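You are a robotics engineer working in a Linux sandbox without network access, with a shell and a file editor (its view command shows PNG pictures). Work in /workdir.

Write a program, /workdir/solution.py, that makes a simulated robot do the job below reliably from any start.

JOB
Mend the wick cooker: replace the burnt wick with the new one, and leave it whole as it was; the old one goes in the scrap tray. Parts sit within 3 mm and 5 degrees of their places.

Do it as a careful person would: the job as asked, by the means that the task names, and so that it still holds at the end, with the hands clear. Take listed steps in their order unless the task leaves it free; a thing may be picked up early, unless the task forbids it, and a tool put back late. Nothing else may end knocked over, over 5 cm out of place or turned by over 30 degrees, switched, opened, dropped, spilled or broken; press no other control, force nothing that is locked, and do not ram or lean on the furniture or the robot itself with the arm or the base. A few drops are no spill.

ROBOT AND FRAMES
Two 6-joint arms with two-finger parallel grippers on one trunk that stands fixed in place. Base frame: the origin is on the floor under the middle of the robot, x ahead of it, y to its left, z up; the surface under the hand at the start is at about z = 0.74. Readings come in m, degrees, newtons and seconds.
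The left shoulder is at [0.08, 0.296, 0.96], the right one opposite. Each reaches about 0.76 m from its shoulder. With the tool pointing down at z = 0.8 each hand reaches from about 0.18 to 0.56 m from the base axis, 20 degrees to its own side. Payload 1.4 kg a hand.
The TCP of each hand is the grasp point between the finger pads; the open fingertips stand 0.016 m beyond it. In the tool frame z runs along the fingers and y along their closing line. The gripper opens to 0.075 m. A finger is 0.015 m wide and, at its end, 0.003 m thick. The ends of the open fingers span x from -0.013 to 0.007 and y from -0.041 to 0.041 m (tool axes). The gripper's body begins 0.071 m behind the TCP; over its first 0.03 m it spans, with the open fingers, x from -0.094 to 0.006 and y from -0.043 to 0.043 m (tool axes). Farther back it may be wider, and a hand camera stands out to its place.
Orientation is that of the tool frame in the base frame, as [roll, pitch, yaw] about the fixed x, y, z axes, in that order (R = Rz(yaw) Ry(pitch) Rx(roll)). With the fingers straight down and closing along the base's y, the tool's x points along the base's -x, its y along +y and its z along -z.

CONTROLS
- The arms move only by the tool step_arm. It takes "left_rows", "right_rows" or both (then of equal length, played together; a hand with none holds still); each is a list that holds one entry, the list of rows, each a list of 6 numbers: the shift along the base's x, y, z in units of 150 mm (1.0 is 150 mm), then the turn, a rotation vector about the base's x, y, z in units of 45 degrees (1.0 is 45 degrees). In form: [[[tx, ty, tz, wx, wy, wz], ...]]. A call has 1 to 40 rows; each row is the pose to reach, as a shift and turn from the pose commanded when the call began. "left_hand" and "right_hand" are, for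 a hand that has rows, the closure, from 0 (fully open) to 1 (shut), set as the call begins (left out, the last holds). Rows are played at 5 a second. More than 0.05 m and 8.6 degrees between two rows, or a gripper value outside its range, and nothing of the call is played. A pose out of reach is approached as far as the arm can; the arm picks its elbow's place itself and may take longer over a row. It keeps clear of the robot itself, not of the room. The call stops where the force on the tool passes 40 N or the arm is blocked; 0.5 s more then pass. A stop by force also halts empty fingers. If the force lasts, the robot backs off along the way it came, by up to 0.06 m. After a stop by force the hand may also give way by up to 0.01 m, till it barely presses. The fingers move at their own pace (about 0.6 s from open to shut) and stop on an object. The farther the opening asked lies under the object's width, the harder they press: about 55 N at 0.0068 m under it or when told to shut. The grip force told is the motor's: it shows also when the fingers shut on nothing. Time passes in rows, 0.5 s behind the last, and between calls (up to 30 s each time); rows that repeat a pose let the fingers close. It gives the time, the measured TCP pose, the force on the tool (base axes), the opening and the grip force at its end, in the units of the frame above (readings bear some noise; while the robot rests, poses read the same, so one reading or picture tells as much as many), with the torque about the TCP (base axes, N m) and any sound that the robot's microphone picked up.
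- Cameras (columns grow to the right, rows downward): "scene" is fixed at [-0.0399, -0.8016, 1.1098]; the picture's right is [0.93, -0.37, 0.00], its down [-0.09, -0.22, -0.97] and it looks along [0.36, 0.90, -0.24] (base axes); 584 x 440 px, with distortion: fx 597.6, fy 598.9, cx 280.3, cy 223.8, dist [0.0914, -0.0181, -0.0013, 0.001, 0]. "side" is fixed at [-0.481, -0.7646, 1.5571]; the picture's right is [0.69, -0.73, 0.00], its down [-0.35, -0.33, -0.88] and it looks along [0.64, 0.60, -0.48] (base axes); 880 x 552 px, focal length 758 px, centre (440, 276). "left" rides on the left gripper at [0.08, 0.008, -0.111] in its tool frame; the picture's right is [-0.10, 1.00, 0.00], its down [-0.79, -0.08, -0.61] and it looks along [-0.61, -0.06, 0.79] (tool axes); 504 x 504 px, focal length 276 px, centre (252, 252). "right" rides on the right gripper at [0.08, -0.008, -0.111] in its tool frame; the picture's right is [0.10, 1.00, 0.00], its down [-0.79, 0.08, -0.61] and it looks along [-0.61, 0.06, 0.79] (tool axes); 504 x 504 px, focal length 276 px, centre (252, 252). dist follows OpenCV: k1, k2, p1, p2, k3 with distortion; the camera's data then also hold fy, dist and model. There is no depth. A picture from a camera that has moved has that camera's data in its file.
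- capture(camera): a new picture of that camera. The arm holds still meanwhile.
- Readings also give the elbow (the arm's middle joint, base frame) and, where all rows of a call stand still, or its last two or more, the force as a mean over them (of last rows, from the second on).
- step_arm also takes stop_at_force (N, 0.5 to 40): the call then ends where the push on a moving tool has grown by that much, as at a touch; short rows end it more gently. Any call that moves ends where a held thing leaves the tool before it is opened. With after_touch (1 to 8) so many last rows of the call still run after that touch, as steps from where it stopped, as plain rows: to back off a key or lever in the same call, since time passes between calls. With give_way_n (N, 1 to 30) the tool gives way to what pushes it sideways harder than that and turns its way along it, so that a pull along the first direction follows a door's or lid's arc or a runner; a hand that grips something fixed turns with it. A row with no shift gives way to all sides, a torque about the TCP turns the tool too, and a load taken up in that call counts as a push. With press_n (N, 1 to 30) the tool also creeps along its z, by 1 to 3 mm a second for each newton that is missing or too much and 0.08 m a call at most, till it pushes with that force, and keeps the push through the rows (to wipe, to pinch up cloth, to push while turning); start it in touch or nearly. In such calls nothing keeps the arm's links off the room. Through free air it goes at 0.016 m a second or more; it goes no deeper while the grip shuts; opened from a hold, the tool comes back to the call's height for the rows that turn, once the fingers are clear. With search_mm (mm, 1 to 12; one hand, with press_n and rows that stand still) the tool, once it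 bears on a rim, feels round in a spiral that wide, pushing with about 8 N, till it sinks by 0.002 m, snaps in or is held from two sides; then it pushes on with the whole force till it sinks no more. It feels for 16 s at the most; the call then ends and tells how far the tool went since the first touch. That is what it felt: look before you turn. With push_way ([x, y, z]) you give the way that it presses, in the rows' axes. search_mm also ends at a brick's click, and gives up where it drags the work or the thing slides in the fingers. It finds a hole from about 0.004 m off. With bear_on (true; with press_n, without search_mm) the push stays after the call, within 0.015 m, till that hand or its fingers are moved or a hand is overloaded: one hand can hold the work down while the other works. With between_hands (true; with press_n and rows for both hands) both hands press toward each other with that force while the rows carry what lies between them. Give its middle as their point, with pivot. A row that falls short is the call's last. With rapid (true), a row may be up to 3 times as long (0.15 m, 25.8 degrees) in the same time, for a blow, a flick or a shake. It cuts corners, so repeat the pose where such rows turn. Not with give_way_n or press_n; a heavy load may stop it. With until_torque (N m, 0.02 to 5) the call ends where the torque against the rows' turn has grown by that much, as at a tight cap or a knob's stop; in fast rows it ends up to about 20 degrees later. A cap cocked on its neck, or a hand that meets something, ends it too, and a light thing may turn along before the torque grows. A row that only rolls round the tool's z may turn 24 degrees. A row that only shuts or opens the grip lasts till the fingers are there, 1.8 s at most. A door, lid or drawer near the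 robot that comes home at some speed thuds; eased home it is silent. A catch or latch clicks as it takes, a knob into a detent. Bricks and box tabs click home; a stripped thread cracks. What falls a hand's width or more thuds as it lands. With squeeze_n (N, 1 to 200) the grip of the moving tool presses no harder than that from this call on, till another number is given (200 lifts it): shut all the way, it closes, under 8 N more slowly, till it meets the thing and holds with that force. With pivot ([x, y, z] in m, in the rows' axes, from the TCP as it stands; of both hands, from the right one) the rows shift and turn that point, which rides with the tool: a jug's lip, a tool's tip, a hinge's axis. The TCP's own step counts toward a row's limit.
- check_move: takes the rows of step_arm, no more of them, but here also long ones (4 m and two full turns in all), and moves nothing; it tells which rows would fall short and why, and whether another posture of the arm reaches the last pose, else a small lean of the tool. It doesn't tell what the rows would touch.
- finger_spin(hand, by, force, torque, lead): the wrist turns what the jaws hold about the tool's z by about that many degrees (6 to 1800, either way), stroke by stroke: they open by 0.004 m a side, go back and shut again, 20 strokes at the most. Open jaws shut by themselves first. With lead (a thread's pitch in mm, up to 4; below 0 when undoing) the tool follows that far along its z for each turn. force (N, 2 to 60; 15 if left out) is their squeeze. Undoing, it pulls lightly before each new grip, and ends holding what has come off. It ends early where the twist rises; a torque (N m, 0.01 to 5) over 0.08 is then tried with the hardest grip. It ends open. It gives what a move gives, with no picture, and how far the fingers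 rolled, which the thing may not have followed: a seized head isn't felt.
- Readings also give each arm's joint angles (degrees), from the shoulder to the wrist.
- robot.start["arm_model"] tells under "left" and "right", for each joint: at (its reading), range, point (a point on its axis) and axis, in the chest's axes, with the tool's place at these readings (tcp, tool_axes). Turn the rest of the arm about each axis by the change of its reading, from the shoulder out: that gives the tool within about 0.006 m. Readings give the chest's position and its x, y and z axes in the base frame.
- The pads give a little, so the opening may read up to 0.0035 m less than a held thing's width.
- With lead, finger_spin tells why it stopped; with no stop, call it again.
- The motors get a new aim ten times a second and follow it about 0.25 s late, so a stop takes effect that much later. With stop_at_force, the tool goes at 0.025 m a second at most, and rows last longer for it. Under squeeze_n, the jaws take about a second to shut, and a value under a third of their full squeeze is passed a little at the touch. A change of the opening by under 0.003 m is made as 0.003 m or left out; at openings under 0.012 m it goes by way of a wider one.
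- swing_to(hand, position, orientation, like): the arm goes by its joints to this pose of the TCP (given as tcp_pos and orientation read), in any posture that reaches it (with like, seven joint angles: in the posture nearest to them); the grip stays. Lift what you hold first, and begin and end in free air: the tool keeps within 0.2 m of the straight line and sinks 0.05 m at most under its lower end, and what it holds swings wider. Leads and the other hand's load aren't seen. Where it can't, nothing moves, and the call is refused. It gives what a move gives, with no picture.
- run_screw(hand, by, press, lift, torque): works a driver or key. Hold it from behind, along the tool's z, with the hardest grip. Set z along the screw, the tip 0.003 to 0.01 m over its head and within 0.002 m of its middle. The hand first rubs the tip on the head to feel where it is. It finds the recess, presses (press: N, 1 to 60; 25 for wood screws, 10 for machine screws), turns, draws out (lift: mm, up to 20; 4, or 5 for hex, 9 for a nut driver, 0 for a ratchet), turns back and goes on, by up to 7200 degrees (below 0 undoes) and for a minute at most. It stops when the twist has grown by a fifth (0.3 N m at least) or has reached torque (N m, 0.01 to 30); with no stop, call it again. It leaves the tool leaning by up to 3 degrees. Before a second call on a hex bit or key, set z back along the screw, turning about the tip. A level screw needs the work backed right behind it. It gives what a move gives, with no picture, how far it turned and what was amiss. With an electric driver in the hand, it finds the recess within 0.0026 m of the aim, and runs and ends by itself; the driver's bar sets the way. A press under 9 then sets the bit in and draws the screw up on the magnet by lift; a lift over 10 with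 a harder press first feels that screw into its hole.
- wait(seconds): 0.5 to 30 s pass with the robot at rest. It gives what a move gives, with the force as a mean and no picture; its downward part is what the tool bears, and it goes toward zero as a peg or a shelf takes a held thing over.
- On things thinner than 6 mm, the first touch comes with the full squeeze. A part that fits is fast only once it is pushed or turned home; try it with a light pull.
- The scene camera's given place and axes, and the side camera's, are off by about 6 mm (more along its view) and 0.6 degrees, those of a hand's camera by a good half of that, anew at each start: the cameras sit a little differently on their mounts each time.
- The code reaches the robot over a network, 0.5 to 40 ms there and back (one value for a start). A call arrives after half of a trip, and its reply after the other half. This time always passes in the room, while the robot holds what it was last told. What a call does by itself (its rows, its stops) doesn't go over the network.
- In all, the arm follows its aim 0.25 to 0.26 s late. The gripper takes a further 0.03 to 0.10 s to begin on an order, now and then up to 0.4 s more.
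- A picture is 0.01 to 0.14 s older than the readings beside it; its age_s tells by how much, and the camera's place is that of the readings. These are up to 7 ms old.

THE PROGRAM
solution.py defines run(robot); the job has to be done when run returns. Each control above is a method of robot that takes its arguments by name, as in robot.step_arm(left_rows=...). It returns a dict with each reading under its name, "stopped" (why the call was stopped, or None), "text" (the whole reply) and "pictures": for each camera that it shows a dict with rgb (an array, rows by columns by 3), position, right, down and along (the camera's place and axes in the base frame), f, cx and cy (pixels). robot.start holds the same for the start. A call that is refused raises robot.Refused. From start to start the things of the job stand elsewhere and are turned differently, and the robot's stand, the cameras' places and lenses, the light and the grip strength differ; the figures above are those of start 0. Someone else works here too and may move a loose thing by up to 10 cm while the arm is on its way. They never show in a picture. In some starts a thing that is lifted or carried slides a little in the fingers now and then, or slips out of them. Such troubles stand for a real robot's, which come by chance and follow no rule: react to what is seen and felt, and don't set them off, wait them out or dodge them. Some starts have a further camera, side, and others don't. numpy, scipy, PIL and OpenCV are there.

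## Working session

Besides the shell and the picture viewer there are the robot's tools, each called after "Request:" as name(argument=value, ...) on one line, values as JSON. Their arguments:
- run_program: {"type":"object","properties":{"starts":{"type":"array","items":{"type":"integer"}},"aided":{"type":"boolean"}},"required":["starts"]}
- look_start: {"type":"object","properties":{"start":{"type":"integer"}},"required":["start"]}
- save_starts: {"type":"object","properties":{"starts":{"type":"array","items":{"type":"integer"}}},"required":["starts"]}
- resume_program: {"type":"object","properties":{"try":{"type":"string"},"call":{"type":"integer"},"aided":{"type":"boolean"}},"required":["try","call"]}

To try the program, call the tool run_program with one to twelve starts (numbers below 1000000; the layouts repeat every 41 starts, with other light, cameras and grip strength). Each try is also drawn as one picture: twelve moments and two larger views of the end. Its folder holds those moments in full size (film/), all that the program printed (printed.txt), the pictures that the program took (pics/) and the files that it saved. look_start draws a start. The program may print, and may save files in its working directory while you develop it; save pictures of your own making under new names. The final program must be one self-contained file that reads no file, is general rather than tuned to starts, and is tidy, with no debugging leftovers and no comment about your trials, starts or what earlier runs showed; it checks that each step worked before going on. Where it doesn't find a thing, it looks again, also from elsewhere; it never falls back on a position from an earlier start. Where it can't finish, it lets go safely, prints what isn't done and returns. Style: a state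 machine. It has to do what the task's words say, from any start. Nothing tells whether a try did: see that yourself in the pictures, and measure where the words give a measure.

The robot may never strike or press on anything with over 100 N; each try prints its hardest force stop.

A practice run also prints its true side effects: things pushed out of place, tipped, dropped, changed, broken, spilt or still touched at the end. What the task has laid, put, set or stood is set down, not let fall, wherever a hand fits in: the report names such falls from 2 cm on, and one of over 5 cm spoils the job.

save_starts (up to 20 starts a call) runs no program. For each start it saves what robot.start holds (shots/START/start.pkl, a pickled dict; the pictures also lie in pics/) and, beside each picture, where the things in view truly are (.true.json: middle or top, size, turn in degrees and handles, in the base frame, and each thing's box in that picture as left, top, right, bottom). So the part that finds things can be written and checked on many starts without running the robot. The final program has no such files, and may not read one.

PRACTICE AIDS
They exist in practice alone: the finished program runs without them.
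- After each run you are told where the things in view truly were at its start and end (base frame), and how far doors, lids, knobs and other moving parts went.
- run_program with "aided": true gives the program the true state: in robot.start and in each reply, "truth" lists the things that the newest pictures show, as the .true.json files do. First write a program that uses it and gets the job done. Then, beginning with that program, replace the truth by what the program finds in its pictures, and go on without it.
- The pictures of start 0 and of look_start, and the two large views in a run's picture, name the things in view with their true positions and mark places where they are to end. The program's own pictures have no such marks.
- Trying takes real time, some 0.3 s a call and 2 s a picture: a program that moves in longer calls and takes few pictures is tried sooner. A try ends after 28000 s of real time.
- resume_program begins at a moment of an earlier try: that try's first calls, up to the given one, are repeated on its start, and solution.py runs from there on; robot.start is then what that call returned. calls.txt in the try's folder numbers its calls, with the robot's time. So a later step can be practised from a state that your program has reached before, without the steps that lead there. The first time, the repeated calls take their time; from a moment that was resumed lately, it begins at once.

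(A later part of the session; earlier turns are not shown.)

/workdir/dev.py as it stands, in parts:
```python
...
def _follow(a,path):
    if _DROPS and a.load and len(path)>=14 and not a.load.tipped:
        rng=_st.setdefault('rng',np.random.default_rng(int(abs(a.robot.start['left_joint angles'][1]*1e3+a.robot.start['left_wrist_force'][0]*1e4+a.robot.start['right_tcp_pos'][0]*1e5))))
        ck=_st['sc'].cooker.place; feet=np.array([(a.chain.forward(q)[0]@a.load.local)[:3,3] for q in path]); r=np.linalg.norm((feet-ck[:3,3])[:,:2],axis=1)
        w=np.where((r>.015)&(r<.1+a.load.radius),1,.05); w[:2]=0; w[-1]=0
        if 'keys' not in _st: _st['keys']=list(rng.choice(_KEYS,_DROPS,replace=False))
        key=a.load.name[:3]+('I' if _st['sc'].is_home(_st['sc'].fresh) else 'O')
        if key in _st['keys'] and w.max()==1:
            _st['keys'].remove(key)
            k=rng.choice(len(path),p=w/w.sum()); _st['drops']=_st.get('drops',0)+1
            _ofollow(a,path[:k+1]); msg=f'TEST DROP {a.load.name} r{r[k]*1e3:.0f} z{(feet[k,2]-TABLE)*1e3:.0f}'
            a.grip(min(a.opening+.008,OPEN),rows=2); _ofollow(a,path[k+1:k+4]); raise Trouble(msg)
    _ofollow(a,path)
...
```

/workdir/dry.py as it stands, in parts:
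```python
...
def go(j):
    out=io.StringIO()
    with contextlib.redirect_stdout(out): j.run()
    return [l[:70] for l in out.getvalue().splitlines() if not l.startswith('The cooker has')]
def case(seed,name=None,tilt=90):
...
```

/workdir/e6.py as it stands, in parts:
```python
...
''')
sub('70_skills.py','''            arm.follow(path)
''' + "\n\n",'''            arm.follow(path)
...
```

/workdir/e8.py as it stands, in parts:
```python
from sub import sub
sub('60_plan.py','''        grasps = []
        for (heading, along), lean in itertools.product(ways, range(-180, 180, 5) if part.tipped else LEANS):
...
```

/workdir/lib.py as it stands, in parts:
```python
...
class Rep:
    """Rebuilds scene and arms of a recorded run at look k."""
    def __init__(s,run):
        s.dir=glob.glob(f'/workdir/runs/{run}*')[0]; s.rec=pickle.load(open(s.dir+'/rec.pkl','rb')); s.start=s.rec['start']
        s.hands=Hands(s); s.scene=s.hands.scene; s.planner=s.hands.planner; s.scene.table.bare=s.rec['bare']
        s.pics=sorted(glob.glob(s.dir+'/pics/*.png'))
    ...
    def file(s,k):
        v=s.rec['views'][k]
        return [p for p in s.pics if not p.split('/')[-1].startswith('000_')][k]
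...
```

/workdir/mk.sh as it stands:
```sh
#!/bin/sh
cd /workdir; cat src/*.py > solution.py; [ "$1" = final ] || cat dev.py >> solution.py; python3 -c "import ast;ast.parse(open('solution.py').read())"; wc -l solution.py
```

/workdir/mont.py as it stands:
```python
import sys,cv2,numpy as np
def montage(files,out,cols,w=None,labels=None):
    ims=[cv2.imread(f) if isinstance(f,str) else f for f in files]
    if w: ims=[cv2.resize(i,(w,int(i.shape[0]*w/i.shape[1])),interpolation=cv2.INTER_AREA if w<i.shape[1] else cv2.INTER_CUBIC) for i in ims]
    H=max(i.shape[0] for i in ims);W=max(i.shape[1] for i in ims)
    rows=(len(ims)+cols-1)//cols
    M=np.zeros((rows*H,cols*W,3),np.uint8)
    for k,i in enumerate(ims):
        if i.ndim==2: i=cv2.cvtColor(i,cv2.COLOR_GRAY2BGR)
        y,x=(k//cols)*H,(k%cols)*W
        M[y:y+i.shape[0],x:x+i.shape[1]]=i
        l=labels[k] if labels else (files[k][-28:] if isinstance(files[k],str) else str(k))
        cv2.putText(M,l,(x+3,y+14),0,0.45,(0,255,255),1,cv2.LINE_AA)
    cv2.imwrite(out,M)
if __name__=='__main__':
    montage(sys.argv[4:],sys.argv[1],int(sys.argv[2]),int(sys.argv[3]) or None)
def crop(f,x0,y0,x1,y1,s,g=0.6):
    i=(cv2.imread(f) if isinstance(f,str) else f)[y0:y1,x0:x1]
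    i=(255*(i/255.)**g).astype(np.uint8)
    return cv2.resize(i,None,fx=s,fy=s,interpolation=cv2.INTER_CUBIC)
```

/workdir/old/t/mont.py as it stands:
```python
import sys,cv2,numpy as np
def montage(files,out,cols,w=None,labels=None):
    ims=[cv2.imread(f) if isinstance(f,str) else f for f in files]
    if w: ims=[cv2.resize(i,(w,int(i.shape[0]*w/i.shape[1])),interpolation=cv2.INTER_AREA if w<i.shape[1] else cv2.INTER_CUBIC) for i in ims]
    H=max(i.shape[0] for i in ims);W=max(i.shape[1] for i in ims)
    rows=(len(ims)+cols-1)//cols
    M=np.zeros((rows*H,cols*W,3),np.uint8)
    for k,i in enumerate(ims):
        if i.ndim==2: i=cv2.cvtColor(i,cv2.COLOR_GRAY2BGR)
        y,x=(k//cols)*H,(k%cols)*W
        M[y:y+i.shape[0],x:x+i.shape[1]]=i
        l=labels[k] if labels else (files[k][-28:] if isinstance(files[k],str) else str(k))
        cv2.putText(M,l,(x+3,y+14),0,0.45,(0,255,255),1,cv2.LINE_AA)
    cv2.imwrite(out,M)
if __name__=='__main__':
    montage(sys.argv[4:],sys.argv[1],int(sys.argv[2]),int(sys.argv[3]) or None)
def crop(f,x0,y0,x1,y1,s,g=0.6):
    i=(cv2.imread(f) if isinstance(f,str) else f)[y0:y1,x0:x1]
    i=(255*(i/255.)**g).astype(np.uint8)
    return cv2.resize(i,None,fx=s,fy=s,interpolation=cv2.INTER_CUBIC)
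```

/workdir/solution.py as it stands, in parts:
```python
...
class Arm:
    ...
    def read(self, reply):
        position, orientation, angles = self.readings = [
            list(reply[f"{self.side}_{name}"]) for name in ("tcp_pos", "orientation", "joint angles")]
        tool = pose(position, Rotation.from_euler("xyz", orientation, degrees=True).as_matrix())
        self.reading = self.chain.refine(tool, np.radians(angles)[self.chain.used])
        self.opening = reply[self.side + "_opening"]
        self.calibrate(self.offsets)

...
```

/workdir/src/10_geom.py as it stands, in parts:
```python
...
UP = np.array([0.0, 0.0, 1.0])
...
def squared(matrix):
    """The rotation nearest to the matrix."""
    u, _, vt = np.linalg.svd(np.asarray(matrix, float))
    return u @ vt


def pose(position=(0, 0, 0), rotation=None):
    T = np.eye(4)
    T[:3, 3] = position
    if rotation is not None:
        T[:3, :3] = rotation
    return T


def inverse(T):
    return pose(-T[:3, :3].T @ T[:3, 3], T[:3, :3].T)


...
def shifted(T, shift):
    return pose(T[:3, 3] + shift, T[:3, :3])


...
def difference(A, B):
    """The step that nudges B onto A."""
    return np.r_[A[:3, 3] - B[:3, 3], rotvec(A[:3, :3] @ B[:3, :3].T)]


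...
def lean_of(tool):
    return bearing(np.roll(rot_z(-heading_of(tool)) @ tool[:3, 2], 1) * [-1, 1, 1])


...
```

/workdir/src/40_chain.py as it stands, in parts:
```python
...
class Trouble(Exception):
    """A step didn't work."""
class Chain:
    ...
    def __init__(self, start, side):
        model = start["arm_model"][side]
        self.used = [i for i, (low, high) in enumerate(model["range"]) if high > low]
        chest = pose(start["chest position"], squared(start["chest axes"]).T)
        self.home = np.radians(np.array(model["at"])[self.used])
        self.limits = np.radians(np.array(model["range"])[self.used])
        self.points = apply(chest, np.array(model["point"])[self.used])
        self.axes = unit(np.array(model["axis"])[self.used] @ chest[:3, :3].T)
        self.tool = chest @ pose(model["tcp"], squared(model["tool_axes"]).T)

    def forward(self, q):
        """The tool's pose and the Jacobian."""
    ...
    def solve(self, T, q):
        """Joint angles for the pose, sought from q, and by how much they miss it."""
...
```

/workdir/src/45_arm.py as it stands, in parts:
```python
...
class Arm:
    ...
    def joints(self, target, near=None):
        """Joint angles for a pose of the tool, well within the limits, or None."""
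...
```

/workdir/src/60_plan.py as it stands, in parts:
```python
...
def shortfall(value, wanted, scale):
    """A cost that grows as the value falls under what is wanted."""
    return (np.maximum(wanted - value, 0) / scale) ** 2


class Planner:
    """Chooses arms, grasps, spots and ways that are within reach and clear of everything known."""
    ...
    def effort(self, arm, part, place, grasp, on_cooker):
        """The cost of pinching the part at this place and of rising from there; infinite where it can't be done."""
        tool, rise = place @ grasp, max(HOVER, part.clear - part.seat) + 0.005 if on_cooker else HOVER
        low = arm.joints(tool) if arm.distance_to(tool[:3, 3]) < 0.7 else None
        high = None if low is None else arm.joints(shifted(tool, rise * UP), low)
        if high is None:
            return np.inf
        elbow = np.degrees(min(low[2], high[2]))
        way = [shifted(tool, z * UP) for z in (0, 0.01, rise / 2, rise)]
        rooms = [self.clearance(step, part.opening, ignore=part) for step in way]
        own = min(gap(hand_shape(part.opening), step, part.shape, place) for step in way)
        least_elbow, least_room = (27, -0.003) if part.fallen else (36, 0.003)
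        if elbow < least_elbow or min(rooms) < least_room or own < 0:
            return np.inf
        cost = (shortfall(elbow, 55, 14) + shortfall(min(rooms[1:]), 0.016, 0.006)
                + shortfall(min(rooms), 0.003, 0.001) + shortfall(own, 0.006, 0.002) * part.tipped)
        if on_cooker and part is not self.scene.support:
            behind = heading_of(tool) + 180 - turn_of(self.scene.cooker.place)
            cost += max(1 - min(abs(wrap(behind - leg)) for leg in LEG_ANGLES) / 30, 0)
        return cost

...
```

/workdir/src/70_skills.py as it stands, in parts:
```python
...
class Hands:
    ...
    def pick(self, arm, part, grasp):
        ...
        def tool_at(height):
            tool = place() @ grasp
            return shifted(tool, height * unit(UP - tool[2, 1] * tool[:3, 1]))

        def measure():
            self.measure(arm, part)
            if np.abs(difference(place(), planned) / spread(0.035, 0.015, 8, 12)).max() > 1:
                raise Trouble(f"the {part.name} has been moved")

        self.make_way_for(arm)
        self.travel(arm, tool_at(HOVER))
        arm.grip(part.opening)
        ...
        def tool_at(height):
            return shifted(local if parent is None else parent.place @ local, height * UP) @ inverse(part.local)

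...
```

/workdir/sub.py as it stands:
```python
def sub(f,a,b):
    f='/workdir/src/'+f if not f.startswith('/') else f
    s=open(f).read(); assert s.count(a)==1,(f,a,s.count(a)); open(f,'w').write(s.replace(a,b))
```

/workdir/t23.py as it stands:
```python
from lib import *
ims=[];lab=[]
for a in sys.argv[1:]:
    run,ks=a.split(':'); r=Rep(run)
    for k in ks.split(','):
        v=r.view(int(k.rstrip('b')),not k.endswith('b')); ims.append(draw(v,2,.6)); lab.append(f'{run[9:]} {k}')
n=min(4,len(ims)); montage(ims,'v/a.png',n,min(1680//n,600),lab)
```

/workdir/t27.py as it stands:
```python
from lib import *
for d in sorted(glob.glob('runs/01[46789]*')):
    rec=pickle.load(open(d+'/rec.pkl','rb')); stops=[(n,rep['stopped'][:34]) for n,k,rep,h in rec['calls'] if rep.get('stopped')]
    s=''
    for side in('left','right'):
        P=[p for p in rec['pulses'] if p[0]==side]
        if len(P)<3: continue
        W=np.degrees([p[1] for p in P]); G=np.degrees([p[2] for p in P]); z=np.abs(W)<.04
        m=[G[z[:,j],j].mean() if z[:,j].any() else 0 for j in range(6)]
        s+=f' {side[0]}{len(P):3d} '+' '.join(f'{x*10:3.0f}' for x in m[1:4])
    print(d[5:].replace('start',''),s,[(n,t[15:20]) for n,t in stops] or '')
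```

View /workdir/runs/024_start299/film.png

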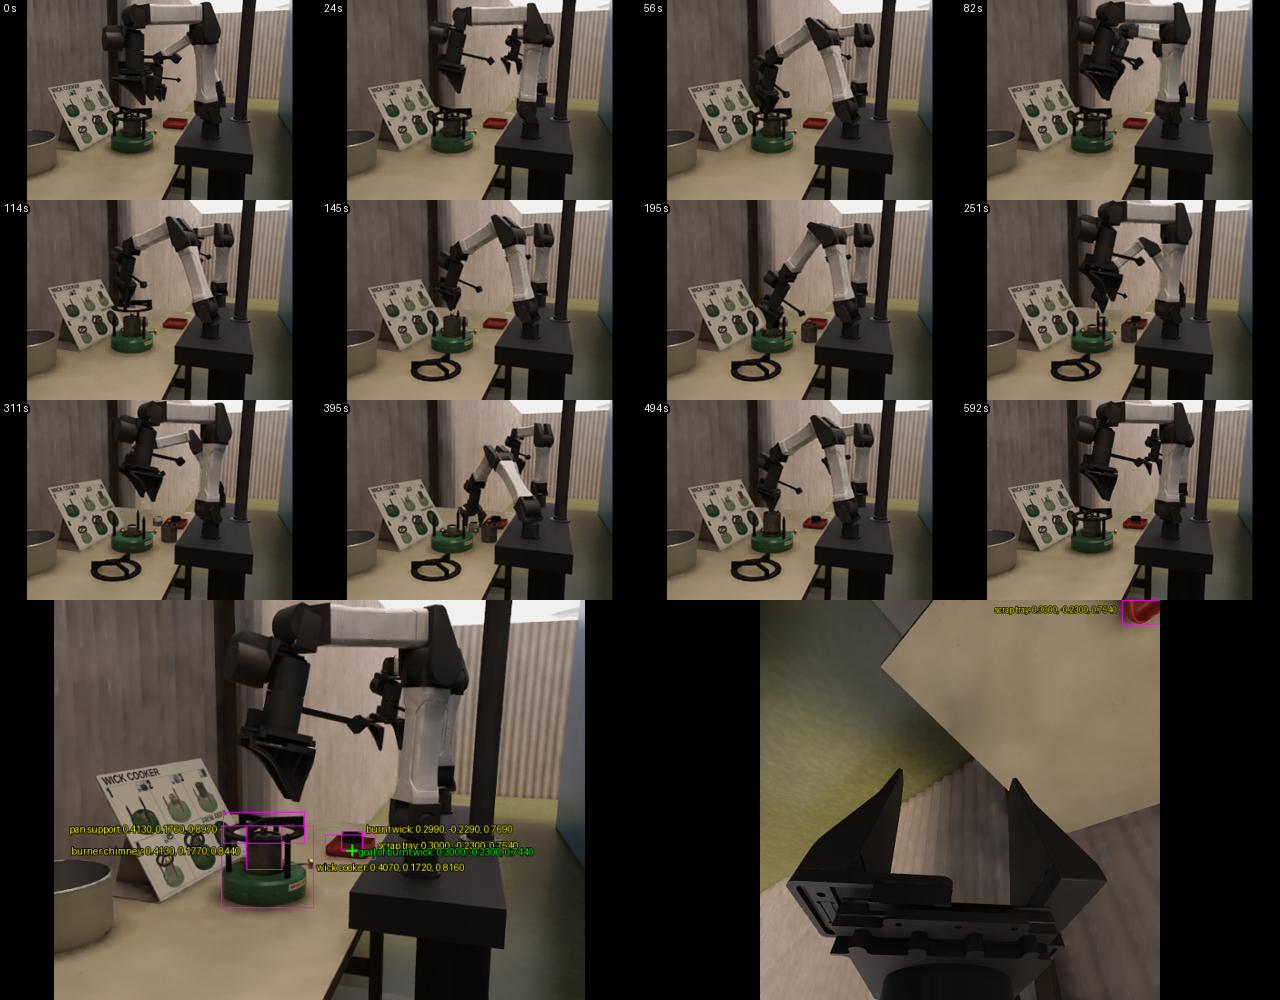

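```bash
cd /workdir && awk '{n=substr($1,2)+0; if(n>=112&&n<=160)print}' runs/024_start296/log.txt | sed -E 's/ +/ /g' | cut -c1-190; grep "new wick" runs/024_start296/log.txt | head -3 | cut -c1-200; python3 t23.py 024_start296:38,40,41,42
```

```text
[112 231s] follow l 7 err [0.3 0.8 -4.6] jerr [-0.9 3.6 2.8 -4.1 -1.0 -1.3] run [0.0 -3.7 -5.6 9.3 0.0 0.0]
[113 231s] LOOK 37 left [394.9 -170.8 831.8]
[113 231s] fit scrap tray q0.91 d[-1.0 -2.3 0.0 0.0 -0.0 0.9] at[395.9 -175.9] 90.8 | burnt wick q0.87 d[-0.1 -3.2 -1.1 -0.4 0.2 -0.0] loc[-1.9 -3.8 2.9] tilt0.4 turn150.2 off [-1.3 1.2 -0.2
[113 231s] plan new wick right cost 4.0 lean 35 swing 0 to table [455.0 -5.0 740.0]
[113 231s] == pick right new wick 
[114 235s] follow l 5 err [1.7 -0.8 3.9] jerr [-1.1 -7.7 8.4 -9.9 -0.9 -0.9] run [0.0 -5.7 -16.6 22.3 0.0 0.0]
[115 241s] follow l 25 err [-1.5 -1.2 0.8] jerr [1.3 -4.9 2.8 0.9 -0.4 -11.2] run [-99.6 -55.7 58.3 16.6 -0.4 -0.4]
[116 246s] follow r 17 err [1.1 4.1 -1.7] jerr [1.1 4.7 -3.2 -4.4 -11.3 -12.7] run [67.9 53.4 -50.4 -25.2 -0.8 -0.2]
[117 248s] follow r 5 err [0.3 3.4 0.3] jerr [3.4 3.6 -6.9 1.4 1.6 -1.8] run [-0.1 14.5 -0.6 -13.6 1.1 1.3]
[118 250s] grip r 0.075 -> 0.0751
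[119 250s] LOOK 38 right [622.5 -59.2 832.0]
[119 250s] fit new wick q0.63 d[11.3 7.8 0.0 0.0 0.0 -0.0] at[638.0 -53.2] -0.0 off [2.0 -1.2 1.8 -7.2 2.4 -2.4]
[120 253s] follow r 2 err [1.2 0.6 -1.4] jerr [-0.2 5.9 -8.1 1.1 -2.0 -3.6] run [0.0 5.0 -9.1 3.5 -0.5 1.3]
[120 253s] settle 0.4->0.4 in 0 [-1.2 -0.6 1.4 -0.0 0.1 -0.4]
[121 253s] LOOK 39 right [634.5 -54.6 813.8]
[121 253s] fit new wick q0.65 d[4.6 1.8 0.0 0.0 0.0 -0.0] at[642.6 -51.4] -0.0 off [2.0 -1.1 1.8 -7.3 2.4 -2.4]
[122 255s] follow r 5 err [7.9 3.8 14.6] jerr [0.4 -12.1 1.7 -15.0 0.1 -1.2] run [0.0 4.1 0.2 -4.2 0.2 0.4]
[123 257s] follow r 3 err [7.7 3.6 10.4] jerr [0.3 7.9 -32.3 6.9 -0.0 -1.1] run [-0.0 1.2 -0.2 1.5 -0.0 0.1]
[125 261s] settle 7.3->0.9 in 3 [-1.2 -0.9 -1.7 0.6 -0.1 0.4]
[126 261s] LOOK 40 right [639.2 -52.5 777.9]
[126 261s] fit new wick q0.69 d[6.3 5.1 0.0 0.0 0.0 -0.0] at[649.0 -46.3] -0.0 off [2.0 -1.0 1.9 -7.2 2.5 -2.5]
[134 273s] settle 3.8->5.7 in 8 [3.9 1.8 11.5 -0.1 -0.8 -0.3]
[135 273s] LOOK 41 right [640.3 -50.2 764.8]
[135 273s] nofit ['new wick'] [0.23, 0.2, 0.15, 0.14, 0.13, 0.1]
[135 273s] !!TROUBLE the new wick isn't where it was
[135 273s] == recover left
[136 275s] == recover right
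[136 275s] == search new wick
[137 275s] LOOK 42 right [640.3 -50.2 764.8]
[137 275s] fit new wick q0.64 at[661.9 -41.8] -0.0 off [2.0 -1.0 1.9 -7.2 2.5 -2.5]
[138 279s] follow r 7 err [4.7 0.7 16.4] jerr [-1.5 -10.5 -8.7 -5.2 -2.1 -3.3] run [-0.0 -30.3 16.9 13.4 -0.0 -0.0]
[139 280s] follow r 2 err [-7.5 -4.4 -15.7] jerr [-0.8 0.9 24.1 2.3 1.0 0.9] run [0.2 1.0 0.9 0.5 0.2 0.3]
[140 282s] follow r 2 err [0.2 -0.9 -5.3] jerr [-0.8 1.5 8.2 -6.2 0.8 1.1] run [0.1 -0.1 -2.4 -0.2 -0.1 -0.1]
[141 286s] follow r 10 err [2.2 0.0 0.8] jerr [-1.3 2.9 -5.3 0.3 -0.4 0.4] run [1.4 -28.3 37.7 -5.6 0.9 0.7]
[142 286s] LOOK 43 right [478.4 -111.3 975.5]
[142 286s] fit cooker q0.67 d[8.3 5.5 -0.0 -0.0 0.0 2.1] at[517.3 201.9] -57.1 off [2.3 -2.3 2.7 -7.2 1.2 -4.0]
[142 286s] fit new wick q0.65 at[625.8 -47.0] -0.1 z-2 tilt1 off [2.2 -2.0 2.3 -7.2 1.1 -4.1]
[142 286s] plan new wick right cost 5.5 lean 40 swing 0 to table [455.0 -5.0 740.0]
[142 286s] == pick right new wick 
[143 294s] follow r 12 err [0.1 -1.3 3.5] jerr [-1.4 4.7 -17.5 14.0 -1.1 -1.4] run [2.2 32.4 -43.3 4.2 14.7 18.6]
[144 296s] follow r 5 err [0.9 2.7 -4.7] jerr [1.9 16.6 -24.0 13.0 0.5 2.3] run [0.0 6.8 15.6 -22.6 0.1 0.1]
[145 298s] grip r 0.075 -> 0.0751
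[146 298s] LOOK 44 right [623.8 -43.4 827.2]
[146 298s] fit new wick q0.61 d[5.7 0.4 4.5 -0.1 0.1 0.2] at[631.4 -46.6] 0.1 z2 tilt1 off [2.3 -1.9 2.5 -7.1 1.1 -4.1]
[147 300s] follow r 2 err [-1.3 1.8 -3.2] jerr [2.0 3.8 -1.5 0.8 1.0 4.6] run [-0.5 0.5 1.0 -1.9 -0.1 -0.5]
[147 300s] settle 0.8->0.8 in 0 [1.3 -1.8 3.2 -0.1 -0.3 0.2]
[148 300s] LOOK 45 right [624.7 -45.6 814.1]
[148 300s] fit new wick q0.63 d[0.1 -2.8 0.2 -0.1 -0.0 -0.0] at[631.6 -49.4] 0.0 z3 tilt1 off [2.4 -1.9 2.4 -7.1 1.1 -4.0]
[149 302s] settle 1.7->1.0 in 1 [1.9 -0.2 3.6 0.4 -0.8 0.2]
[150 302s] LOOK 46 right [624.3 -49.8 813.9]
[150 302s] fit new wick q0.62 d[-0.9 2.2 -0.0 -0.0 -0.0 -0.0] at[630.7 -47.2] 0.0 z3 tilt1 off [2.3 -1.9 2.4 -7.1 1.1 -4.1]
[151 304s] follow r 5 err [0.8 -0.7 -2.5] jerr [-1.0 5.8 -6.5 2.4 0.2 1.5] run [0.2 2.2 4.2 -7.4 0.0 -0.1]
[154 309s] settle 1.3->0.6 in 3 [0.2 -0.1 0.9 -0.2 -0.7 -0.2]
[155 309s] LOOK 47 right [625.0 -47.7 777.5]
[155 309s] fit new wick q0.65 d[-0.0 -0.4 -0.2 0.0 -0.0 -0.0] at[630.6 -47.6] 0.0 z2 tilt1 off [2.3 -1.9 2.4 -7.1 1.1 -4.1]
[156 311s] grip r 0 -> 0.0551
[157 311s] LOOK 48 right [625.7 -47.9 777.8]
[157 311s] fit new wick q0.60 d[-0.4 0.3 -0.1 -0.1 0.1 0.1] z2.6 tilt0.6 off [2.3 -1.9 2.4 -7.1 1.1 -4.1]
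[158 314s] follow r 3 err [-0.8 -1.2 1.1] jerr [-0.7 -4.6 6.4 -1.1 -0.2 -0.2] run [-0.0 -0.9 -0.6 1.5 -0.0 -0.0]
[159 316s] follow r 5 err [-0.7 -1.3 -0.3] jerr [-0.8 1.2 -3.6 6.4 -0.2 -0.3] run [0.1 -1.4 -2.8 4.1 0.0 0.0]
[160 316s] LOOK 49 right [625.0 -49.1 812.5]
[160 316s] fit new wick q0.63 d[-0.3 -0.1 0.3 0.1 -0.2 -0.1] z37.3 tilt0.7 off [2.3 -1.9 2.4 -7.1 1.1 -4.1]
[160 316s] plan new wick right cost 3.1 lean 39 swing 0 to table [455.0 -5.0 740.0]
[160 316s] == set_down right 
[14 23s]    fit new wick q0.79 at[604.4 -84.9] 0.0 off [-0.1 1.3 -0.1 2.6 0.2 1.3]
[20 43s]    fit scrap tray q0.82 d[32.5 -10.9 0.0 0.0 0.0 -0.4] at[416.3 -185.1] 88.8 | new wick q0.52 d[24.1 6.6 -0.0 0.0 0.0 -0.0] at[628.5 -78.3] -0.0 off [0.9 -1.3 0.2 -5.6 1.8 -0.9]
[22 49s]    fit cooker q0.59 d[34.2 -0.7 -0.0 0.0 0.0 0.5] at[546.4 187.2] -60.4 | scrap tray q0.80 d[6.9 4.2 0.2 0.0 -0.0 1.1] at[423.1 -180.9] 89.9 | new wick q0.55 d[8.2 9.6 -0.1 -0.0 0.0 -0.0] at[
```

View /workdir/v/a.png

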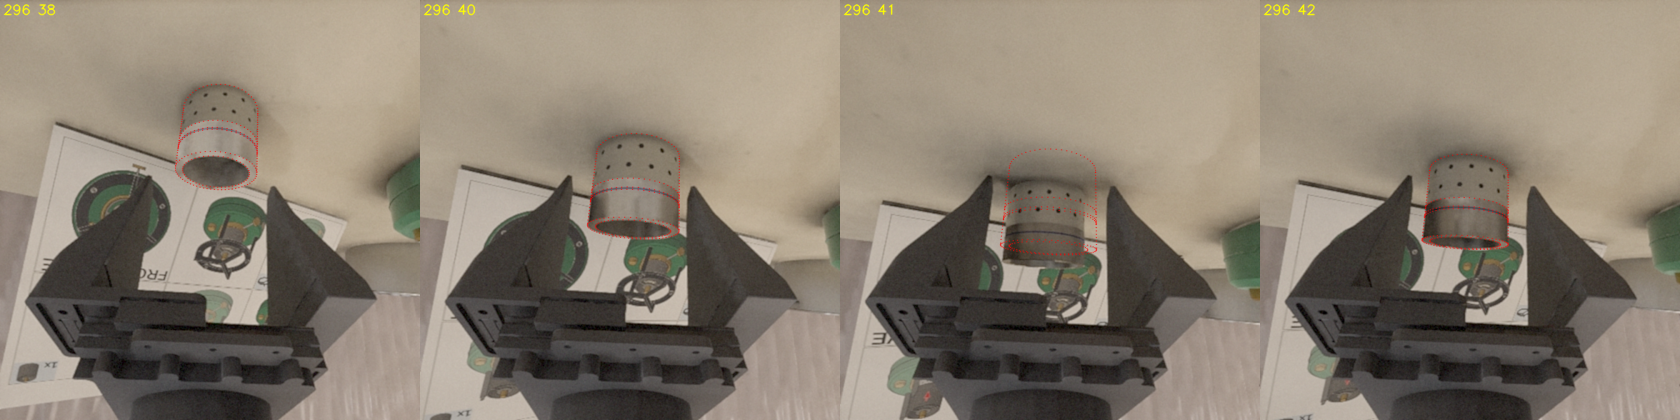

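```bash
cd /workdir && cat > t31.py <<'EOF'
from lib import *
run,a,b=sys.argv[1],int(sys.argv[2]),int(sys.argv[3])
rec=pickle.load(open(glob.glob(f'runs/{run}*')[0]+'/rec.pkl','rb'))
for n,k,rep,h in rec['calls']:
    if a<=n<=b:
        side='right' if 'right_rows' in k or k.get('hand')=='right' else 'left'
        rows=k.get(side+'_rows',[[[0]*6]])[0]
        print(n,side[0],len(rows),'cmd',np.round(np.array(rows[-1])*np.repeat([150,45],3),1),'pos',np.round(np.array(rep[side+'_tcp_pos'])*1e3),'q',rep[side+'_joint angles'],'F',rep[side+'_wrist_force'],'M',rep[side+'_moment'])
print(rec['start']['arm_model']['right']['range'])
EOF
python3 t31.py 024_start296 116 154 | sed -E 's/ +/ /g' | cut -c1-200
```

```text
116 r 21 cmd [342.6 374.8 -99.7 -5.6 -23.9 66.9] pos [573. -95. 924.] q [20.8, 52.4, 0.0, 43.2, 56.5, 86.9, 0.2] F [-6.3, -1.8, -2.7] M [0.0, 0.0, 0.08]
117 r 9 cmd [ 35. 13.3 -120.2 0. -0. 0. ] pos [606. -83. 806.] q [21.0, 67.2, 0.0, 41.9, 43.1, 88.2, 1.3] F [-1.7, 0.0, -0.6] M [0.01, 0.0, -0.02]
118 r 5 cmd [ 0.4 3.2 0.2 -0.1 -0.3 0.4] pos [606. -83. 806.] q [21.1, 67.3, 0.0, 41.6, 43.3, 88.2, 1.3] F [-3.9, -1.6, -0.2] M [0.0, -0.01, 0.0]
120 r 6 cmd [ 9.6 6.7 -2.5 1.2 -0.1 -0.9] pos [617. -76. 802.] q [21.1, 72.9, 0.0, 31.7, 46.9, 87.5, 2.2] F [7.6, 2.7, -0.2] M [-0.01, 0.01, 0.07]
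122 r 9 cmd [ 4.8 1.9 -38.3 0. -0. -0. ] pos [629. -71. 778.] q [21.1, 75.8, 0.0, 32.1, 41.2, 87.7, 2.5] F [3.1, 1.1, -0.3] M [0.0, -0.07, 0.0]
123 r 7 cmd [ 0. 0. 0. -0. 0. -0.] pos [628. -71. 774.] q [21.1, 77.8, 0.0, 28.7, 43.4, 87.7, 2.5] F [3.6, 1.1, 0.0] M [-0.02, 0.0, 0.01]
124 r 5 cmd [ 3.9 1.7 5. 0.2 -0.7 0. ] pos [623. -71. 771.] q [21.3, 78.3, 0.0, 28.0, 44.9, 87.8, 2.8] F [5.4, 1.8, 0.4] M [-0.04, 0.07, -0.02]
125 r 5 cmd [-2.7 0. -1.8 -0.5 0.6 -0.2] pos [621. -74. 766.] q [21.3, 78.9, 0.0, 27.6, 45.5, 88.5, 2.8] F [4.2, 1.9, -0.3] M [-0.04, 0.02, 0.0]
127 r 5 cmd [ 2.2 1.2 -2. 0.2 -0.4 0. ] pos [625. -70. 766.] q [21.3, 78.2, 0.0, 29.4, 42.9, 87.8, 2.8] F [-0.4, -0.1, -1.3] M [0.02, 0.0, -0.01]
128 r 3 cmd [ 2. 2. 0.9 0.6 -0.7 0.2] pos [627. -70. 768.] q [21.2, 78.2, 0.0, 29.2, 42.5, 87.6, 2.8] F [0.8, 0.5, -0.2] M [-0.01, -0.01, 0.0]
129 r 3 cmd [ 1.3 0.5 -0.2 0.3 -0.3 0. ] pos [624. -71. 759.] q [21.2, 79.9, 0.0, 27.5, 43.9, 87.5, 2.8] F [-0.5, -1.0, -0.2] M [-0.02, 0.01, -0.01]
130 r 5 cmd [-1.8 -0.8 -4.3 -0.2 0.9 0. ] pos [625. -71. 757.] q [21.1, 82.3, 0.0, 23.0, 46.2, 87.2, 2.8] F [5.4, 2.8, -2.0] M [-0.07, 0.08, -0.01]
131 r 5 cmd [ 0.3 0.1 -0.8 0.1 0.5 0. ] pos [620. -72. 751.] q [21.1, 82.6, 0.0, 23.2, 47.0, 86.9, 2.8] F [3.2, 1.3, -3.2] M [0.01, -0.1, -0.02]
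132 r 5 cmd [-3.3 -0.9 -4.6 -0.2 0.9 0.1] pos [622. -71. 756.] q [21.1, 82.2, 0.0, 23.2, 47.0, 86.9, 2.8] F [-4.3, -1.0, -0.6] M [-0.02, -0.04, -0.03]
133 r 5 cmd [ 1.6 0.6 3.9 0.2 -0.5 0. ] pos [618. -72. 750.] q [21.2, 83.5, 0.0, 21.6, 48.5, 87.0, 2.8] F [-1.0, 0.2, -0.6] M [0.0, -0.09, -0.03]
134 r 5 cmd [-3.1 -0.9 -4.9 -0.4 0.9 0. ] pos [622. -71. 754.] q [21.2, 82.4, 0.0, 23.1, 46.6, 87.1, 2.8] F [2.9, 2.0, 0.8] M [-0.11, 0.04, -0.01]
136 l 1 cmd [0 0 0 0 0 0] pos [ 256. 487. 1037.] q [-43.6, -4.7, 0.0, 95.5, 72.5, 89.4, -2.3] F [0.8, 0.5, 0.4] M [0.01, 0.03, -0.01]
138 r 11 cmd [-54.2 -21.4 184.2 0.1 -0.5 -0. ] pos [573. -92. 956.] q [21.0, 51.0, 0.0, 39.1, 59.5, 86.9, 2.4] F [-8.0, -2.6, -3.2] M [0.0, -0.06, 0.04]
139 r 6 cmd [-0. -0. -0. 0. -0. -0.] pos [560. -96. 926.] q [21.1, 52.1, 0.0, 42.4, 60.3, 87.2, 2.8] F [-4.5, -1.5, -2.6] M [0.02, 0.0, 0.0]
140 r 6 cmd [-0. -0. -0. 0. -0. -0.] pos [568. -93. 936.] q [21.1, 52.2, 0.0, 40.8, 59.4, 87.2, 2.9] F [-0.3, -0.4, -1.3] M [0.01, -0.05, 0.04]
141 r 14 cmd [-108.6 -33.8 27.3 -2.1 3.9 0.1] pos [ 461. -126. 970.] q [22.3, 24.2, 0.0, 78.0, 53.9, 88.1, 3.6] F [0.1, -0.4, -0.2] M [0.03, 0.02, -0.05]
143 r 16 cmd [131.2 45.9 -35.9 -0.4 -9.6 -21.1] pos [590. -82. 935.] q [24.4, 57.2, 0.0, 33.0, 59.5, 102.7, 22.1] F [4.9, 1.7, 0.5] M [0.02, 0.02, 0.0]
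144 r 10 cmd [ 19.2 7.8 -121.6 0. -0. -0. ] pos [609. -70. 805.] q [24.7, 65.6, 0.0, 46.2, 38.2, 102.8, 22.4] F [-2.8, -1.8, -1.3] M [0.02, -0.07, -0.01]
145 r 5 cmd [ 0.7 2.5 -4.6 -0.2 0.5 -0. ] pos [612. -69. 808.] q [24.7, 66.1, 0.0, 44.7, 38.8, 102.8, 22.4] F [-6.3, -3.3, -0.8] M [0.04, -0.09, 0.02]
147 r 6 cmd [ 6.1 -2.5 -4.9 0.2 -0.7 -0. ] pos [614. -71. 797.] q [24.4, 67.0, 0.0, 45.5, 37.0, 102.8, 22.4] F [1.7, 1.2, -0.3] M [-0.03, -0.01, -0.02]
149 r 5 cmd [-0.4 -0.7 -1.5 -0.1 0.3 -0.2] pos [613. -76. 797.] q [24.0, 67.1, 0.0, 45.0, 38.0, 102.8, 21.9] F [1.4, 0.2, -0.6] M [-0.02, 0.05, -0.02]
151 r 9 cmd [ -0.2 0.3 -37.7 -0. -0.3 0.2] pos [615. -74. 759.] q [24.1, 70.0, 0.0, 48.6, 30.8, 102.8, 22.0] F [1.2, -0.5, 0.1] M [0.01, -0.05, -0.01]
152 r 5 cmd [ 0.4 -0.5 -1.2 0.1 0.4 -0.2] pos [611. -75. 757.] q [24.1, 70.0, 0.0, 48.6, 31.8, 102.6, 22.0] F [1.5, 0.3, -0.3] M [0.0, 0.04, 0.04]
153 r 5 cmd [-2. -0.5 -0.8 -0.2 0.5 0.1] pos [611. -76. 758.] q [24.1, 69.9, 0.0, 48.6, 31.8, 102.6, 22.0] F [1.1, 0.6, -1.1] M [-0.02, 0.04, -0.01]
154 r 5 cmd [ 0.1 -0.2 0.1 0.1 0. 0.1] pos [614. -74. 761.] q [24.1, 70.0, 0.0, 47.9, 31.9, 102.2, 21.9] F [2.4, 1.3, -0.3] M [0.0, 0.04, -0.02]
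[[-148.0, 173.0], [-88.0, 118.0], [0.0, 0.0], [2.0, 175.0], [-88.0, 88.0], [2.0, 178.0], [-118.0, 118.0]]
```

```bash
cd /workdir && cat > t32.py <<'EOF'
from lib import *
r=Rep('024_start296'); ims=[]
for k in (39,40,41,42):
    im=cv2.imread(r.file(k)); ims.append(cv2.resize((255*(im/255.)**.7).astype(np.uint8)[100:400,60:504],None,fx=2,fy=2))
montage(ims,'v/a.png',2,800,['39','40','41','42'])
EOF
python3 t32.py
```

```text
(no output)
```

View /workdir/v/a.png

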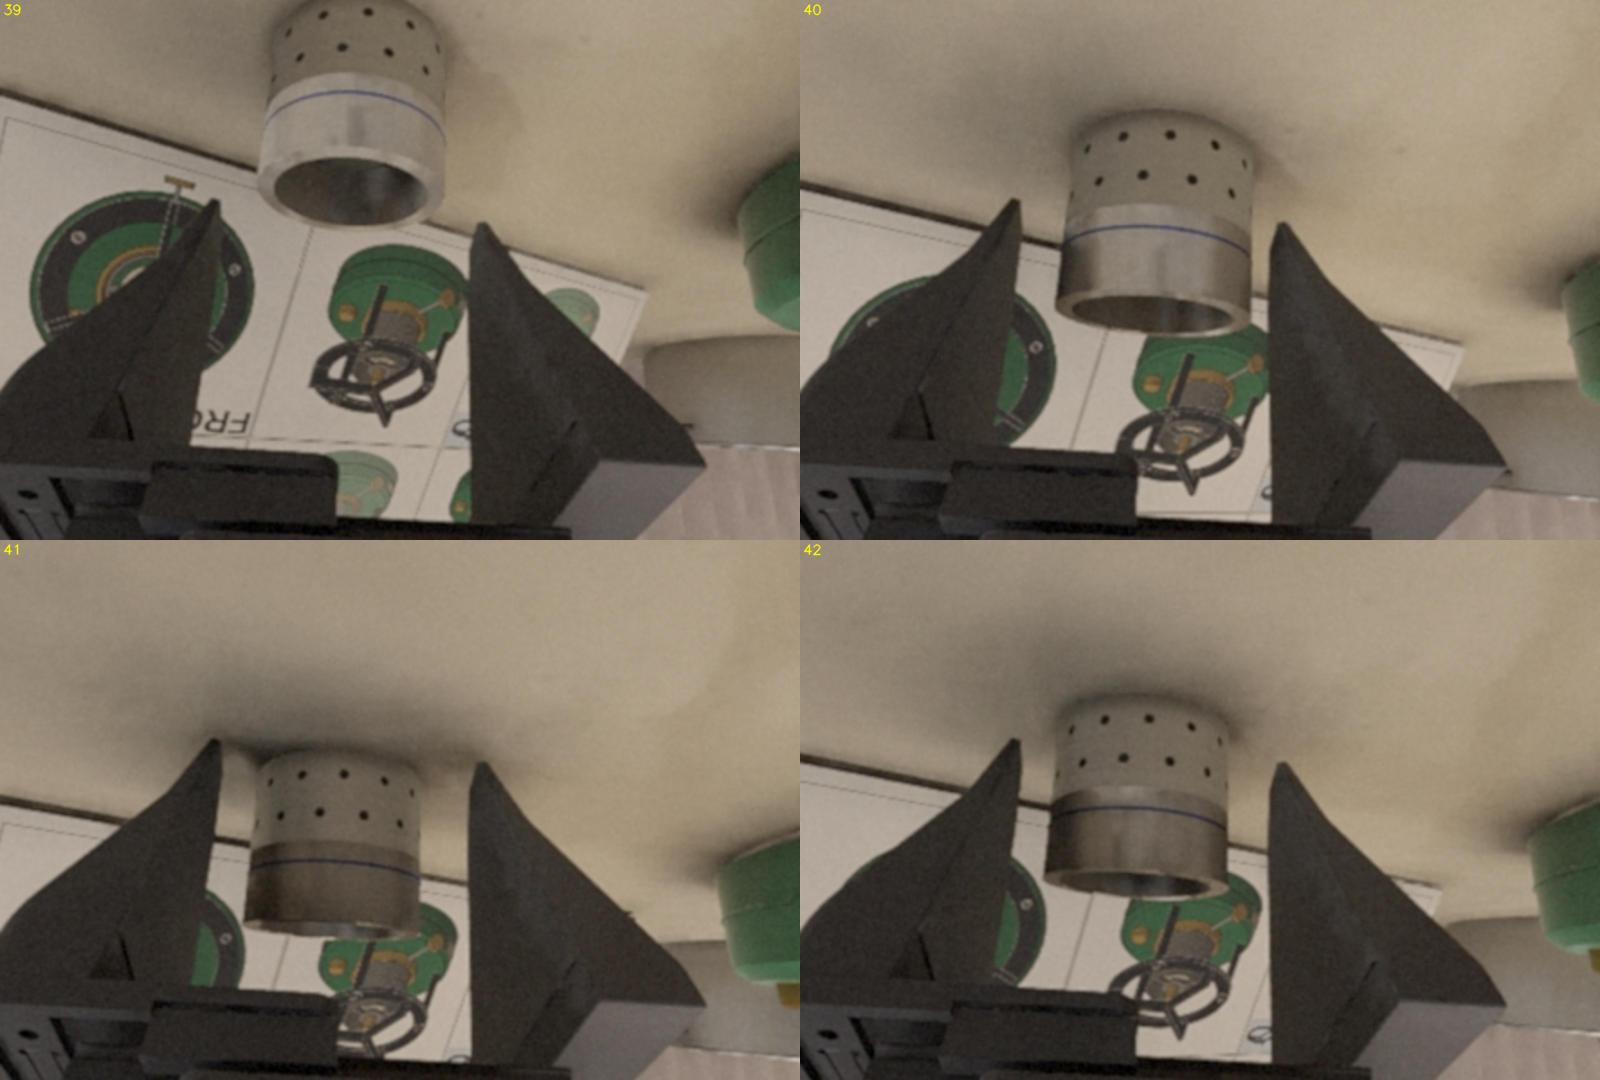

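```bash
cd /workdir && ls runs/024_start296/pics | sed -n '84,92p'; cat runs/024_start296/pics/$(ls runs/024_start296/pics | grep json | grep -v true | sed -n 46p) | head -c 700; echo; sed -n 133,139p runs/024_start296/calls.txt | cut -c1-200; cat > t33.py <<'EOF'
from lib import *
allD=[]
for d in sorted(glob.glob('runs/02[34]*')):
    r=Rep(d[5:]); M={}; out=[]
    for k,v in enumerate(r.rec['views']):
        j=json.load(open(r.file(k)[:-4]+'.json')); arm=r.hands.arms[v['side']=='right']
        C=pose(j['position'],squared([j[x] for x in('right','down','along')]).T); T=arm.chain.forward(v['reading'])[0]
        M.setdefault(v['side'],inverse(T)@C); D=difference(C,T@M[v['side']])*K; e=np.linalg.norm(D[:3]); allD.append(e)
        if e>1.5: out.append(f"{k}:{e:.1f}(el{np.degrees(v['reading'][2]):.0f})")
    print(d[5:],*out[:12])
print(np.percentile(allD,[50,90,99,100]))
EOF
python3 t33.py
```

```text
140_left.png
147_right.json
147_right.png
149_right.json
149_right.png
155_right.json
155_right.png
165_right.json
165_right.png
{"position": [0.5102, -0.1246, 0.8142], "right": [-0.4231, 0.9058, 0.0228], "down": [0.3801, 0.1546, 0.9119], "along": [0.8225, 0.3945, -0.4098], "f": 275.8, "cx": 252.0, "cy": 252.0, "age_s": 0.04}
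133 271.3 s step_arm
134 272.8 s step_arm
135 272.8 s capture
136 274.6 s swing_to
137 274.6 s capture
138 278.7 s step_arm
139 280.4 s step_arm
023_start294
024_start295
024_start296 42:4.0(el23)
024_start297
024_start298
024_start299 14:1.9(el47)
024_start300
024_start301
024_start302
024_start303
024_start304
024_start305
024_start306 49:4.7(el25)
[0.4  0.74 1.3  4.74]
```

```bash
cd /workdir && cat > t34.py <<'EOF'
from dry import *
import dry
rows=[]
op2=Planner.plan
def plan(pl,part,home,**k):
    p=op2(pl,part,home,**k)
    if p:
        P=part.place if part.parent is not p.arm else p.place; T=P@p.grasp
        q=p.arm.joints(T); q2=p.arm.joints(shifted(T,.075*UP),q)
        rows.append((part.name[:3]+('<' if part.parent is not p.arm else '>'),np.degrees(q[2]),np.degrees(q2[2]) if q2 is not None else 0,lean_of(T),p.cost))
    return p
Planner.plan=plan
n=[]
for s in range(41):
    j,_=case(s); k=len(rows); go(j); assert all(map(j.scene.is_home,j.scene.parts)); n.append(len(rows)-k)
for key in sorted({r[0] for r in rows}):
    a=np.array([r[1:] for r in rows if r[0]==key]); print(key,len(a),'low',np.percentile(a[:,0],[0,10,50]).round(),'high',np.percentile(a[:,1],[0,10,50]).round(),'lean',np.percentile(a[:,2],[50,90,100]).round())
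print(collections.Counter(n))
EOF
python3 t34.py
cat > e9.py <<'EOF'
from sub import sub
sub('60_plan.py','''        elbow = np.degrees(min(low[2], high[2]))
''','''        elbow = np.degrees(min(low[2], high[2]))
''')
sub('60_plan.py','''        least_elbow, least_room = (27, -0.003) if part.fallen else (36, 0.003)
        if elbow < least_elbow or min(rooms) < least_room or own < 0:
            return np.inf
        cost = (shortfall(elbow, 55, 14) + shortfall(min(rooms[1:]), 0.016, 0.006)
''','''        if elbow < 27 or min(rooms) < (-0.003 if part.fallen else 0.003) or own < 0:
            return np.inf
        cost = (shortfall(elbow, 55, 14) + shortfall(elbow, 46, 4) + shortfall(min(rooms[1:]), 0.016, 0.006)
''')
EOF
python3 e9.py; python3 t34.py
```

```text
bur< 41 low [ 57.  83. 106.] high [43. 72. 97.] lean [20. 30. 35.]
bur> 41 low [54. 54. 68.] high [44. 44. 60.] lean [20. 30. 35.]
chi< 82 low [59. 69. 94.] high [42. 54. 79.] lean [20. 25. 25.]
chi> 82 low [59. 69. 94.] high [42. 54. 79.] lean [20. 25. 25.]
new< 50 low [44. 53. 73.] high [31. 43. 66.] lean [23. 35. 35.]
new> 50 low [56. 59. 99.] high [41. 44. 90.] lean [23. 35. 35.]
pan< 82 low [ 46.  83. 101.] high [38. 67. 92.] lean [20. 20. 35.]
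pan> 82 low [ 46.  83. 101.] high [38. 67. 92.] lean [20. 20. 35.]
Counter({12: 32, 14: 9})
bur< 42 low [ 64.  88. 106.] high [50. 77. 97.] lean [20. 30. 35.]
bur> 42 low [54. 54. 68.] high [44. 44. 60.] lean [20. 30. 35.]
chi< 82 low [59. 69. 94.] high [42. 54. 79.] lean [20. 25. 25.]
chi> 82 low [59. 69. 94.] high [42. 54. 79.] lean [20. 25. 25.]
new< 54 low [51. 54. 73.] high [40. 44. 66.] lean [20. 30. 40.]
new> 54 low [ 58.  70. 102.] high [44. 58. 92.] lean [20. 30. 40.]
pan< 82 low [ 54.  83. 101.] high [42. 67. 92.] lean [20. 20. 40.]
pan> 82 low [ 54.  83. 101.] high [42. 67. 92.] lean [20. 20. 40.]
Counter({12: 28, 14: 12, 16: 1})
```

```bash
cd /workdir && cp old/src4/60_plan.py src/ && cat > e9.py <<'EOF'
from sub import sub
sub('60_plan.py','''        elbow = np.degrees(min(low[2], high[2]))
''','''        elbow, elbow_low = np.degrees([min(low[2], high[2]), low[2]])
''')
sub('60_plan.py','''        cost = (shortfall(elbow, 55, 14) + shortfall(min(rooms[1:]), 0.016, 0.006)
''','''        cost = (shortfall(elbow, 55, 14) + shortfall(elbow_low, 54, 6) + shortfall(min(rooms[1:]), 0.016, 0.006)
''')
sub('70_skills.py','''                raise Trouble(f"the {part.name} has been moved")
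''','''                raise Trouble(f"the {part.name} has been moved")
            if not part.fallen and arm.chain.solve(tool_at(0), arm.q)[0][2] < np.radians(35):
                raise Trouble(f"the {part.name} is too far out for this grasp")
''')
EOF
python3 e9.py; python3 t34.py; python3 t27.py >/dev/null; sed -i "s#runs/01\[46789\]\*#runs/02[34]*#" t27.py; python3 t27.py
```

```text
bur< 41 low [ 57.  83. 106.] high [43. 72. 97.] lean [20. 30. 35.]
bur> 41 low [54. 54. 68.] high [44. 44. 60.] lean [20. 30. 35.]
chi< 82 low [59. 69. 94.] high [42. 54. 79.] lean [20. 25. 25.]
chi> 82 low [59. 69. 94.] high [42. 54. 79.] lean [20. 25. 25.]
new< 50 low [44. 53. 73.] high [31. 43. 66.] lean [23. 35. 35.]
new> 50 low [ 56.  59. 100.] high [41. 44. 90.] lean [23. 35. 35.]
pan< 82 low [ 54.  83. 101.] high [42. 67. 92.] lean [20. 20. 40.]
pan> 82 low [ 54.  83. 101.] high [42. 67. 92.] lean [20. 20. 40.]
Counter({12: 32, 14: 9})
023_294  l 17  -0   0  -0 r 11  -0   0  -0 
024_295  l 32  -0  -0  -0 
024_296  l 31   0  -0   0 r 14   3  -2   2 
024_297  l 48  -0   0  -0 [(84, '30 (l')]
024_298  l 44  -0  -0   0 
024_299  l 51  -0  -0   0 [(34, '8 (le'), (133, '9 (ri')]
024_300  l 21   0  -0  -0 [(184, '7 (le')]
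024_301  l 29  -0  -0   0 
024_302  l 45  -0  -0   0 
024_303  l 24   0  -0   0 
024_304  l 28   0   0   0 
024_305  l 21  -0   0  -0 
024_306  l 24   0  -0   0 [(62, '23 (l'), (147, '7 (le')]
```

```bash
cd /workdir && ./mk.sh final && awk 'length>120{print FILENAME": "FNR": "length}' src/*.py; python3 -m pyflakes solution.py 2>&1 | head; python3 - <<'EOF'
import ast,collections,re
src=open('/workdir/solution.py').read(); t=ast.parse(src)
names=collections.Counter(re.findall(r'[A-Za-z_]\w*',src))
for n in ast.walk(t):
    if isinstance(n,(ast.FunctionDef,ast.ClassDef)) and names[n.name]<2: print('unused def',n.name)
    if isinstance(n,ast.Name) and isinstance(n.ctx,ast.Store) and names[n.id]<2: print('unused name',n.id)
    if isinstance(n,ast.Attribute) and isinstance(n.ctx,ast.Store) and names[n.attr]<2: print('unused attr',n.attr)
for f in ast.walk(t):
    if isinstance(f,ast.FunctionDef):
        used={x.id for x in ast.walk(f) if isinstance(x,ast.Name) and isinstance(x.ctx,ast.Load)}
        for a in f.args.args:
            if a.arg not in used and a.arg not in('self','_'): print('unused arg',f.name,a.arg)
        for x in ast.walk(f):
            if isinstance(x,ast.Name) and isinstance(x.ctx,ast.Store) and x.id not in used and x.id!='_': print('unused local',f.name,x.id)
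EOF
grep -n -B3 -A1 "^# -----" solution.py | cut -c1-80 | head -70; python3 --version
```

```text
2159 solution.py
src/30_view.py: 222: 127
src/30_view.py: 327: 143
src/50_scene.py: 131: 122
src/50_scene.py: 162: 121
src/50_scene.py: 205: 123
src/50_scene.py: 225: 123
src/50_scene.py: 237: 121
src/60_plan.py: 102: 121
src/60_plan.py: 131: 121
src/60_plan.py: 152: 125
src/60_plan.py: 255: 121
src/60_plan.py: 257: 122
src/60_plan.py: 299: 122
src/60_plan.py: 304: 123
src/60_plan.py: 314: 121
src/80_job.py: 74: 123
python3.13: No module named pyflakes
32-TRAY_SIZE = np.array([0.148, 0.118, 0.029])
33-TRAY_FLOOR = 0.004
34-
35:# ---------------------------------------------------------------- geometry
36-
--
146-    return bearing([T[0, 0] + T[1, 1], T[1, 0] - T[0, 1]])
147-
148-
149:# ---------------------------------------------------------------- shapes
150-
--
278-        if near.any():
279-            room = min(room, solid.distance(points[near]))
280-    return room
281:# ---------------------------------------------------------------- the thing
282-
--
497-        return max(self.width / 2, self.width - 0.012) < opening < self.widt
498-
499-
500:# ---------------------------------------------------------------- pictures 
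501-
--
829-    return scored
830-
831-
832:# ---------------------------------------------------------------- the arms
833-
--
1072-
1073-
1074-
1075:# ---------------------------------------------------------------- what is 
1076-
--
1377-        if thing is self.tray:
1378-            return self.find_tray(view)
1379-        return self.find_part(view, thing, self.guesses(view, thing))
1380:# ---------------------------------------------------------------- planning
1381-
--
1711-        return path
1712-
1713-
1714:# ---------------------------------------------------------------- handling
1715-
--
1992-            arm.anchor()
1993-
1994-
1995:# ---------------------------------------------------------------- the job
1996-
Python 3.13.15
```

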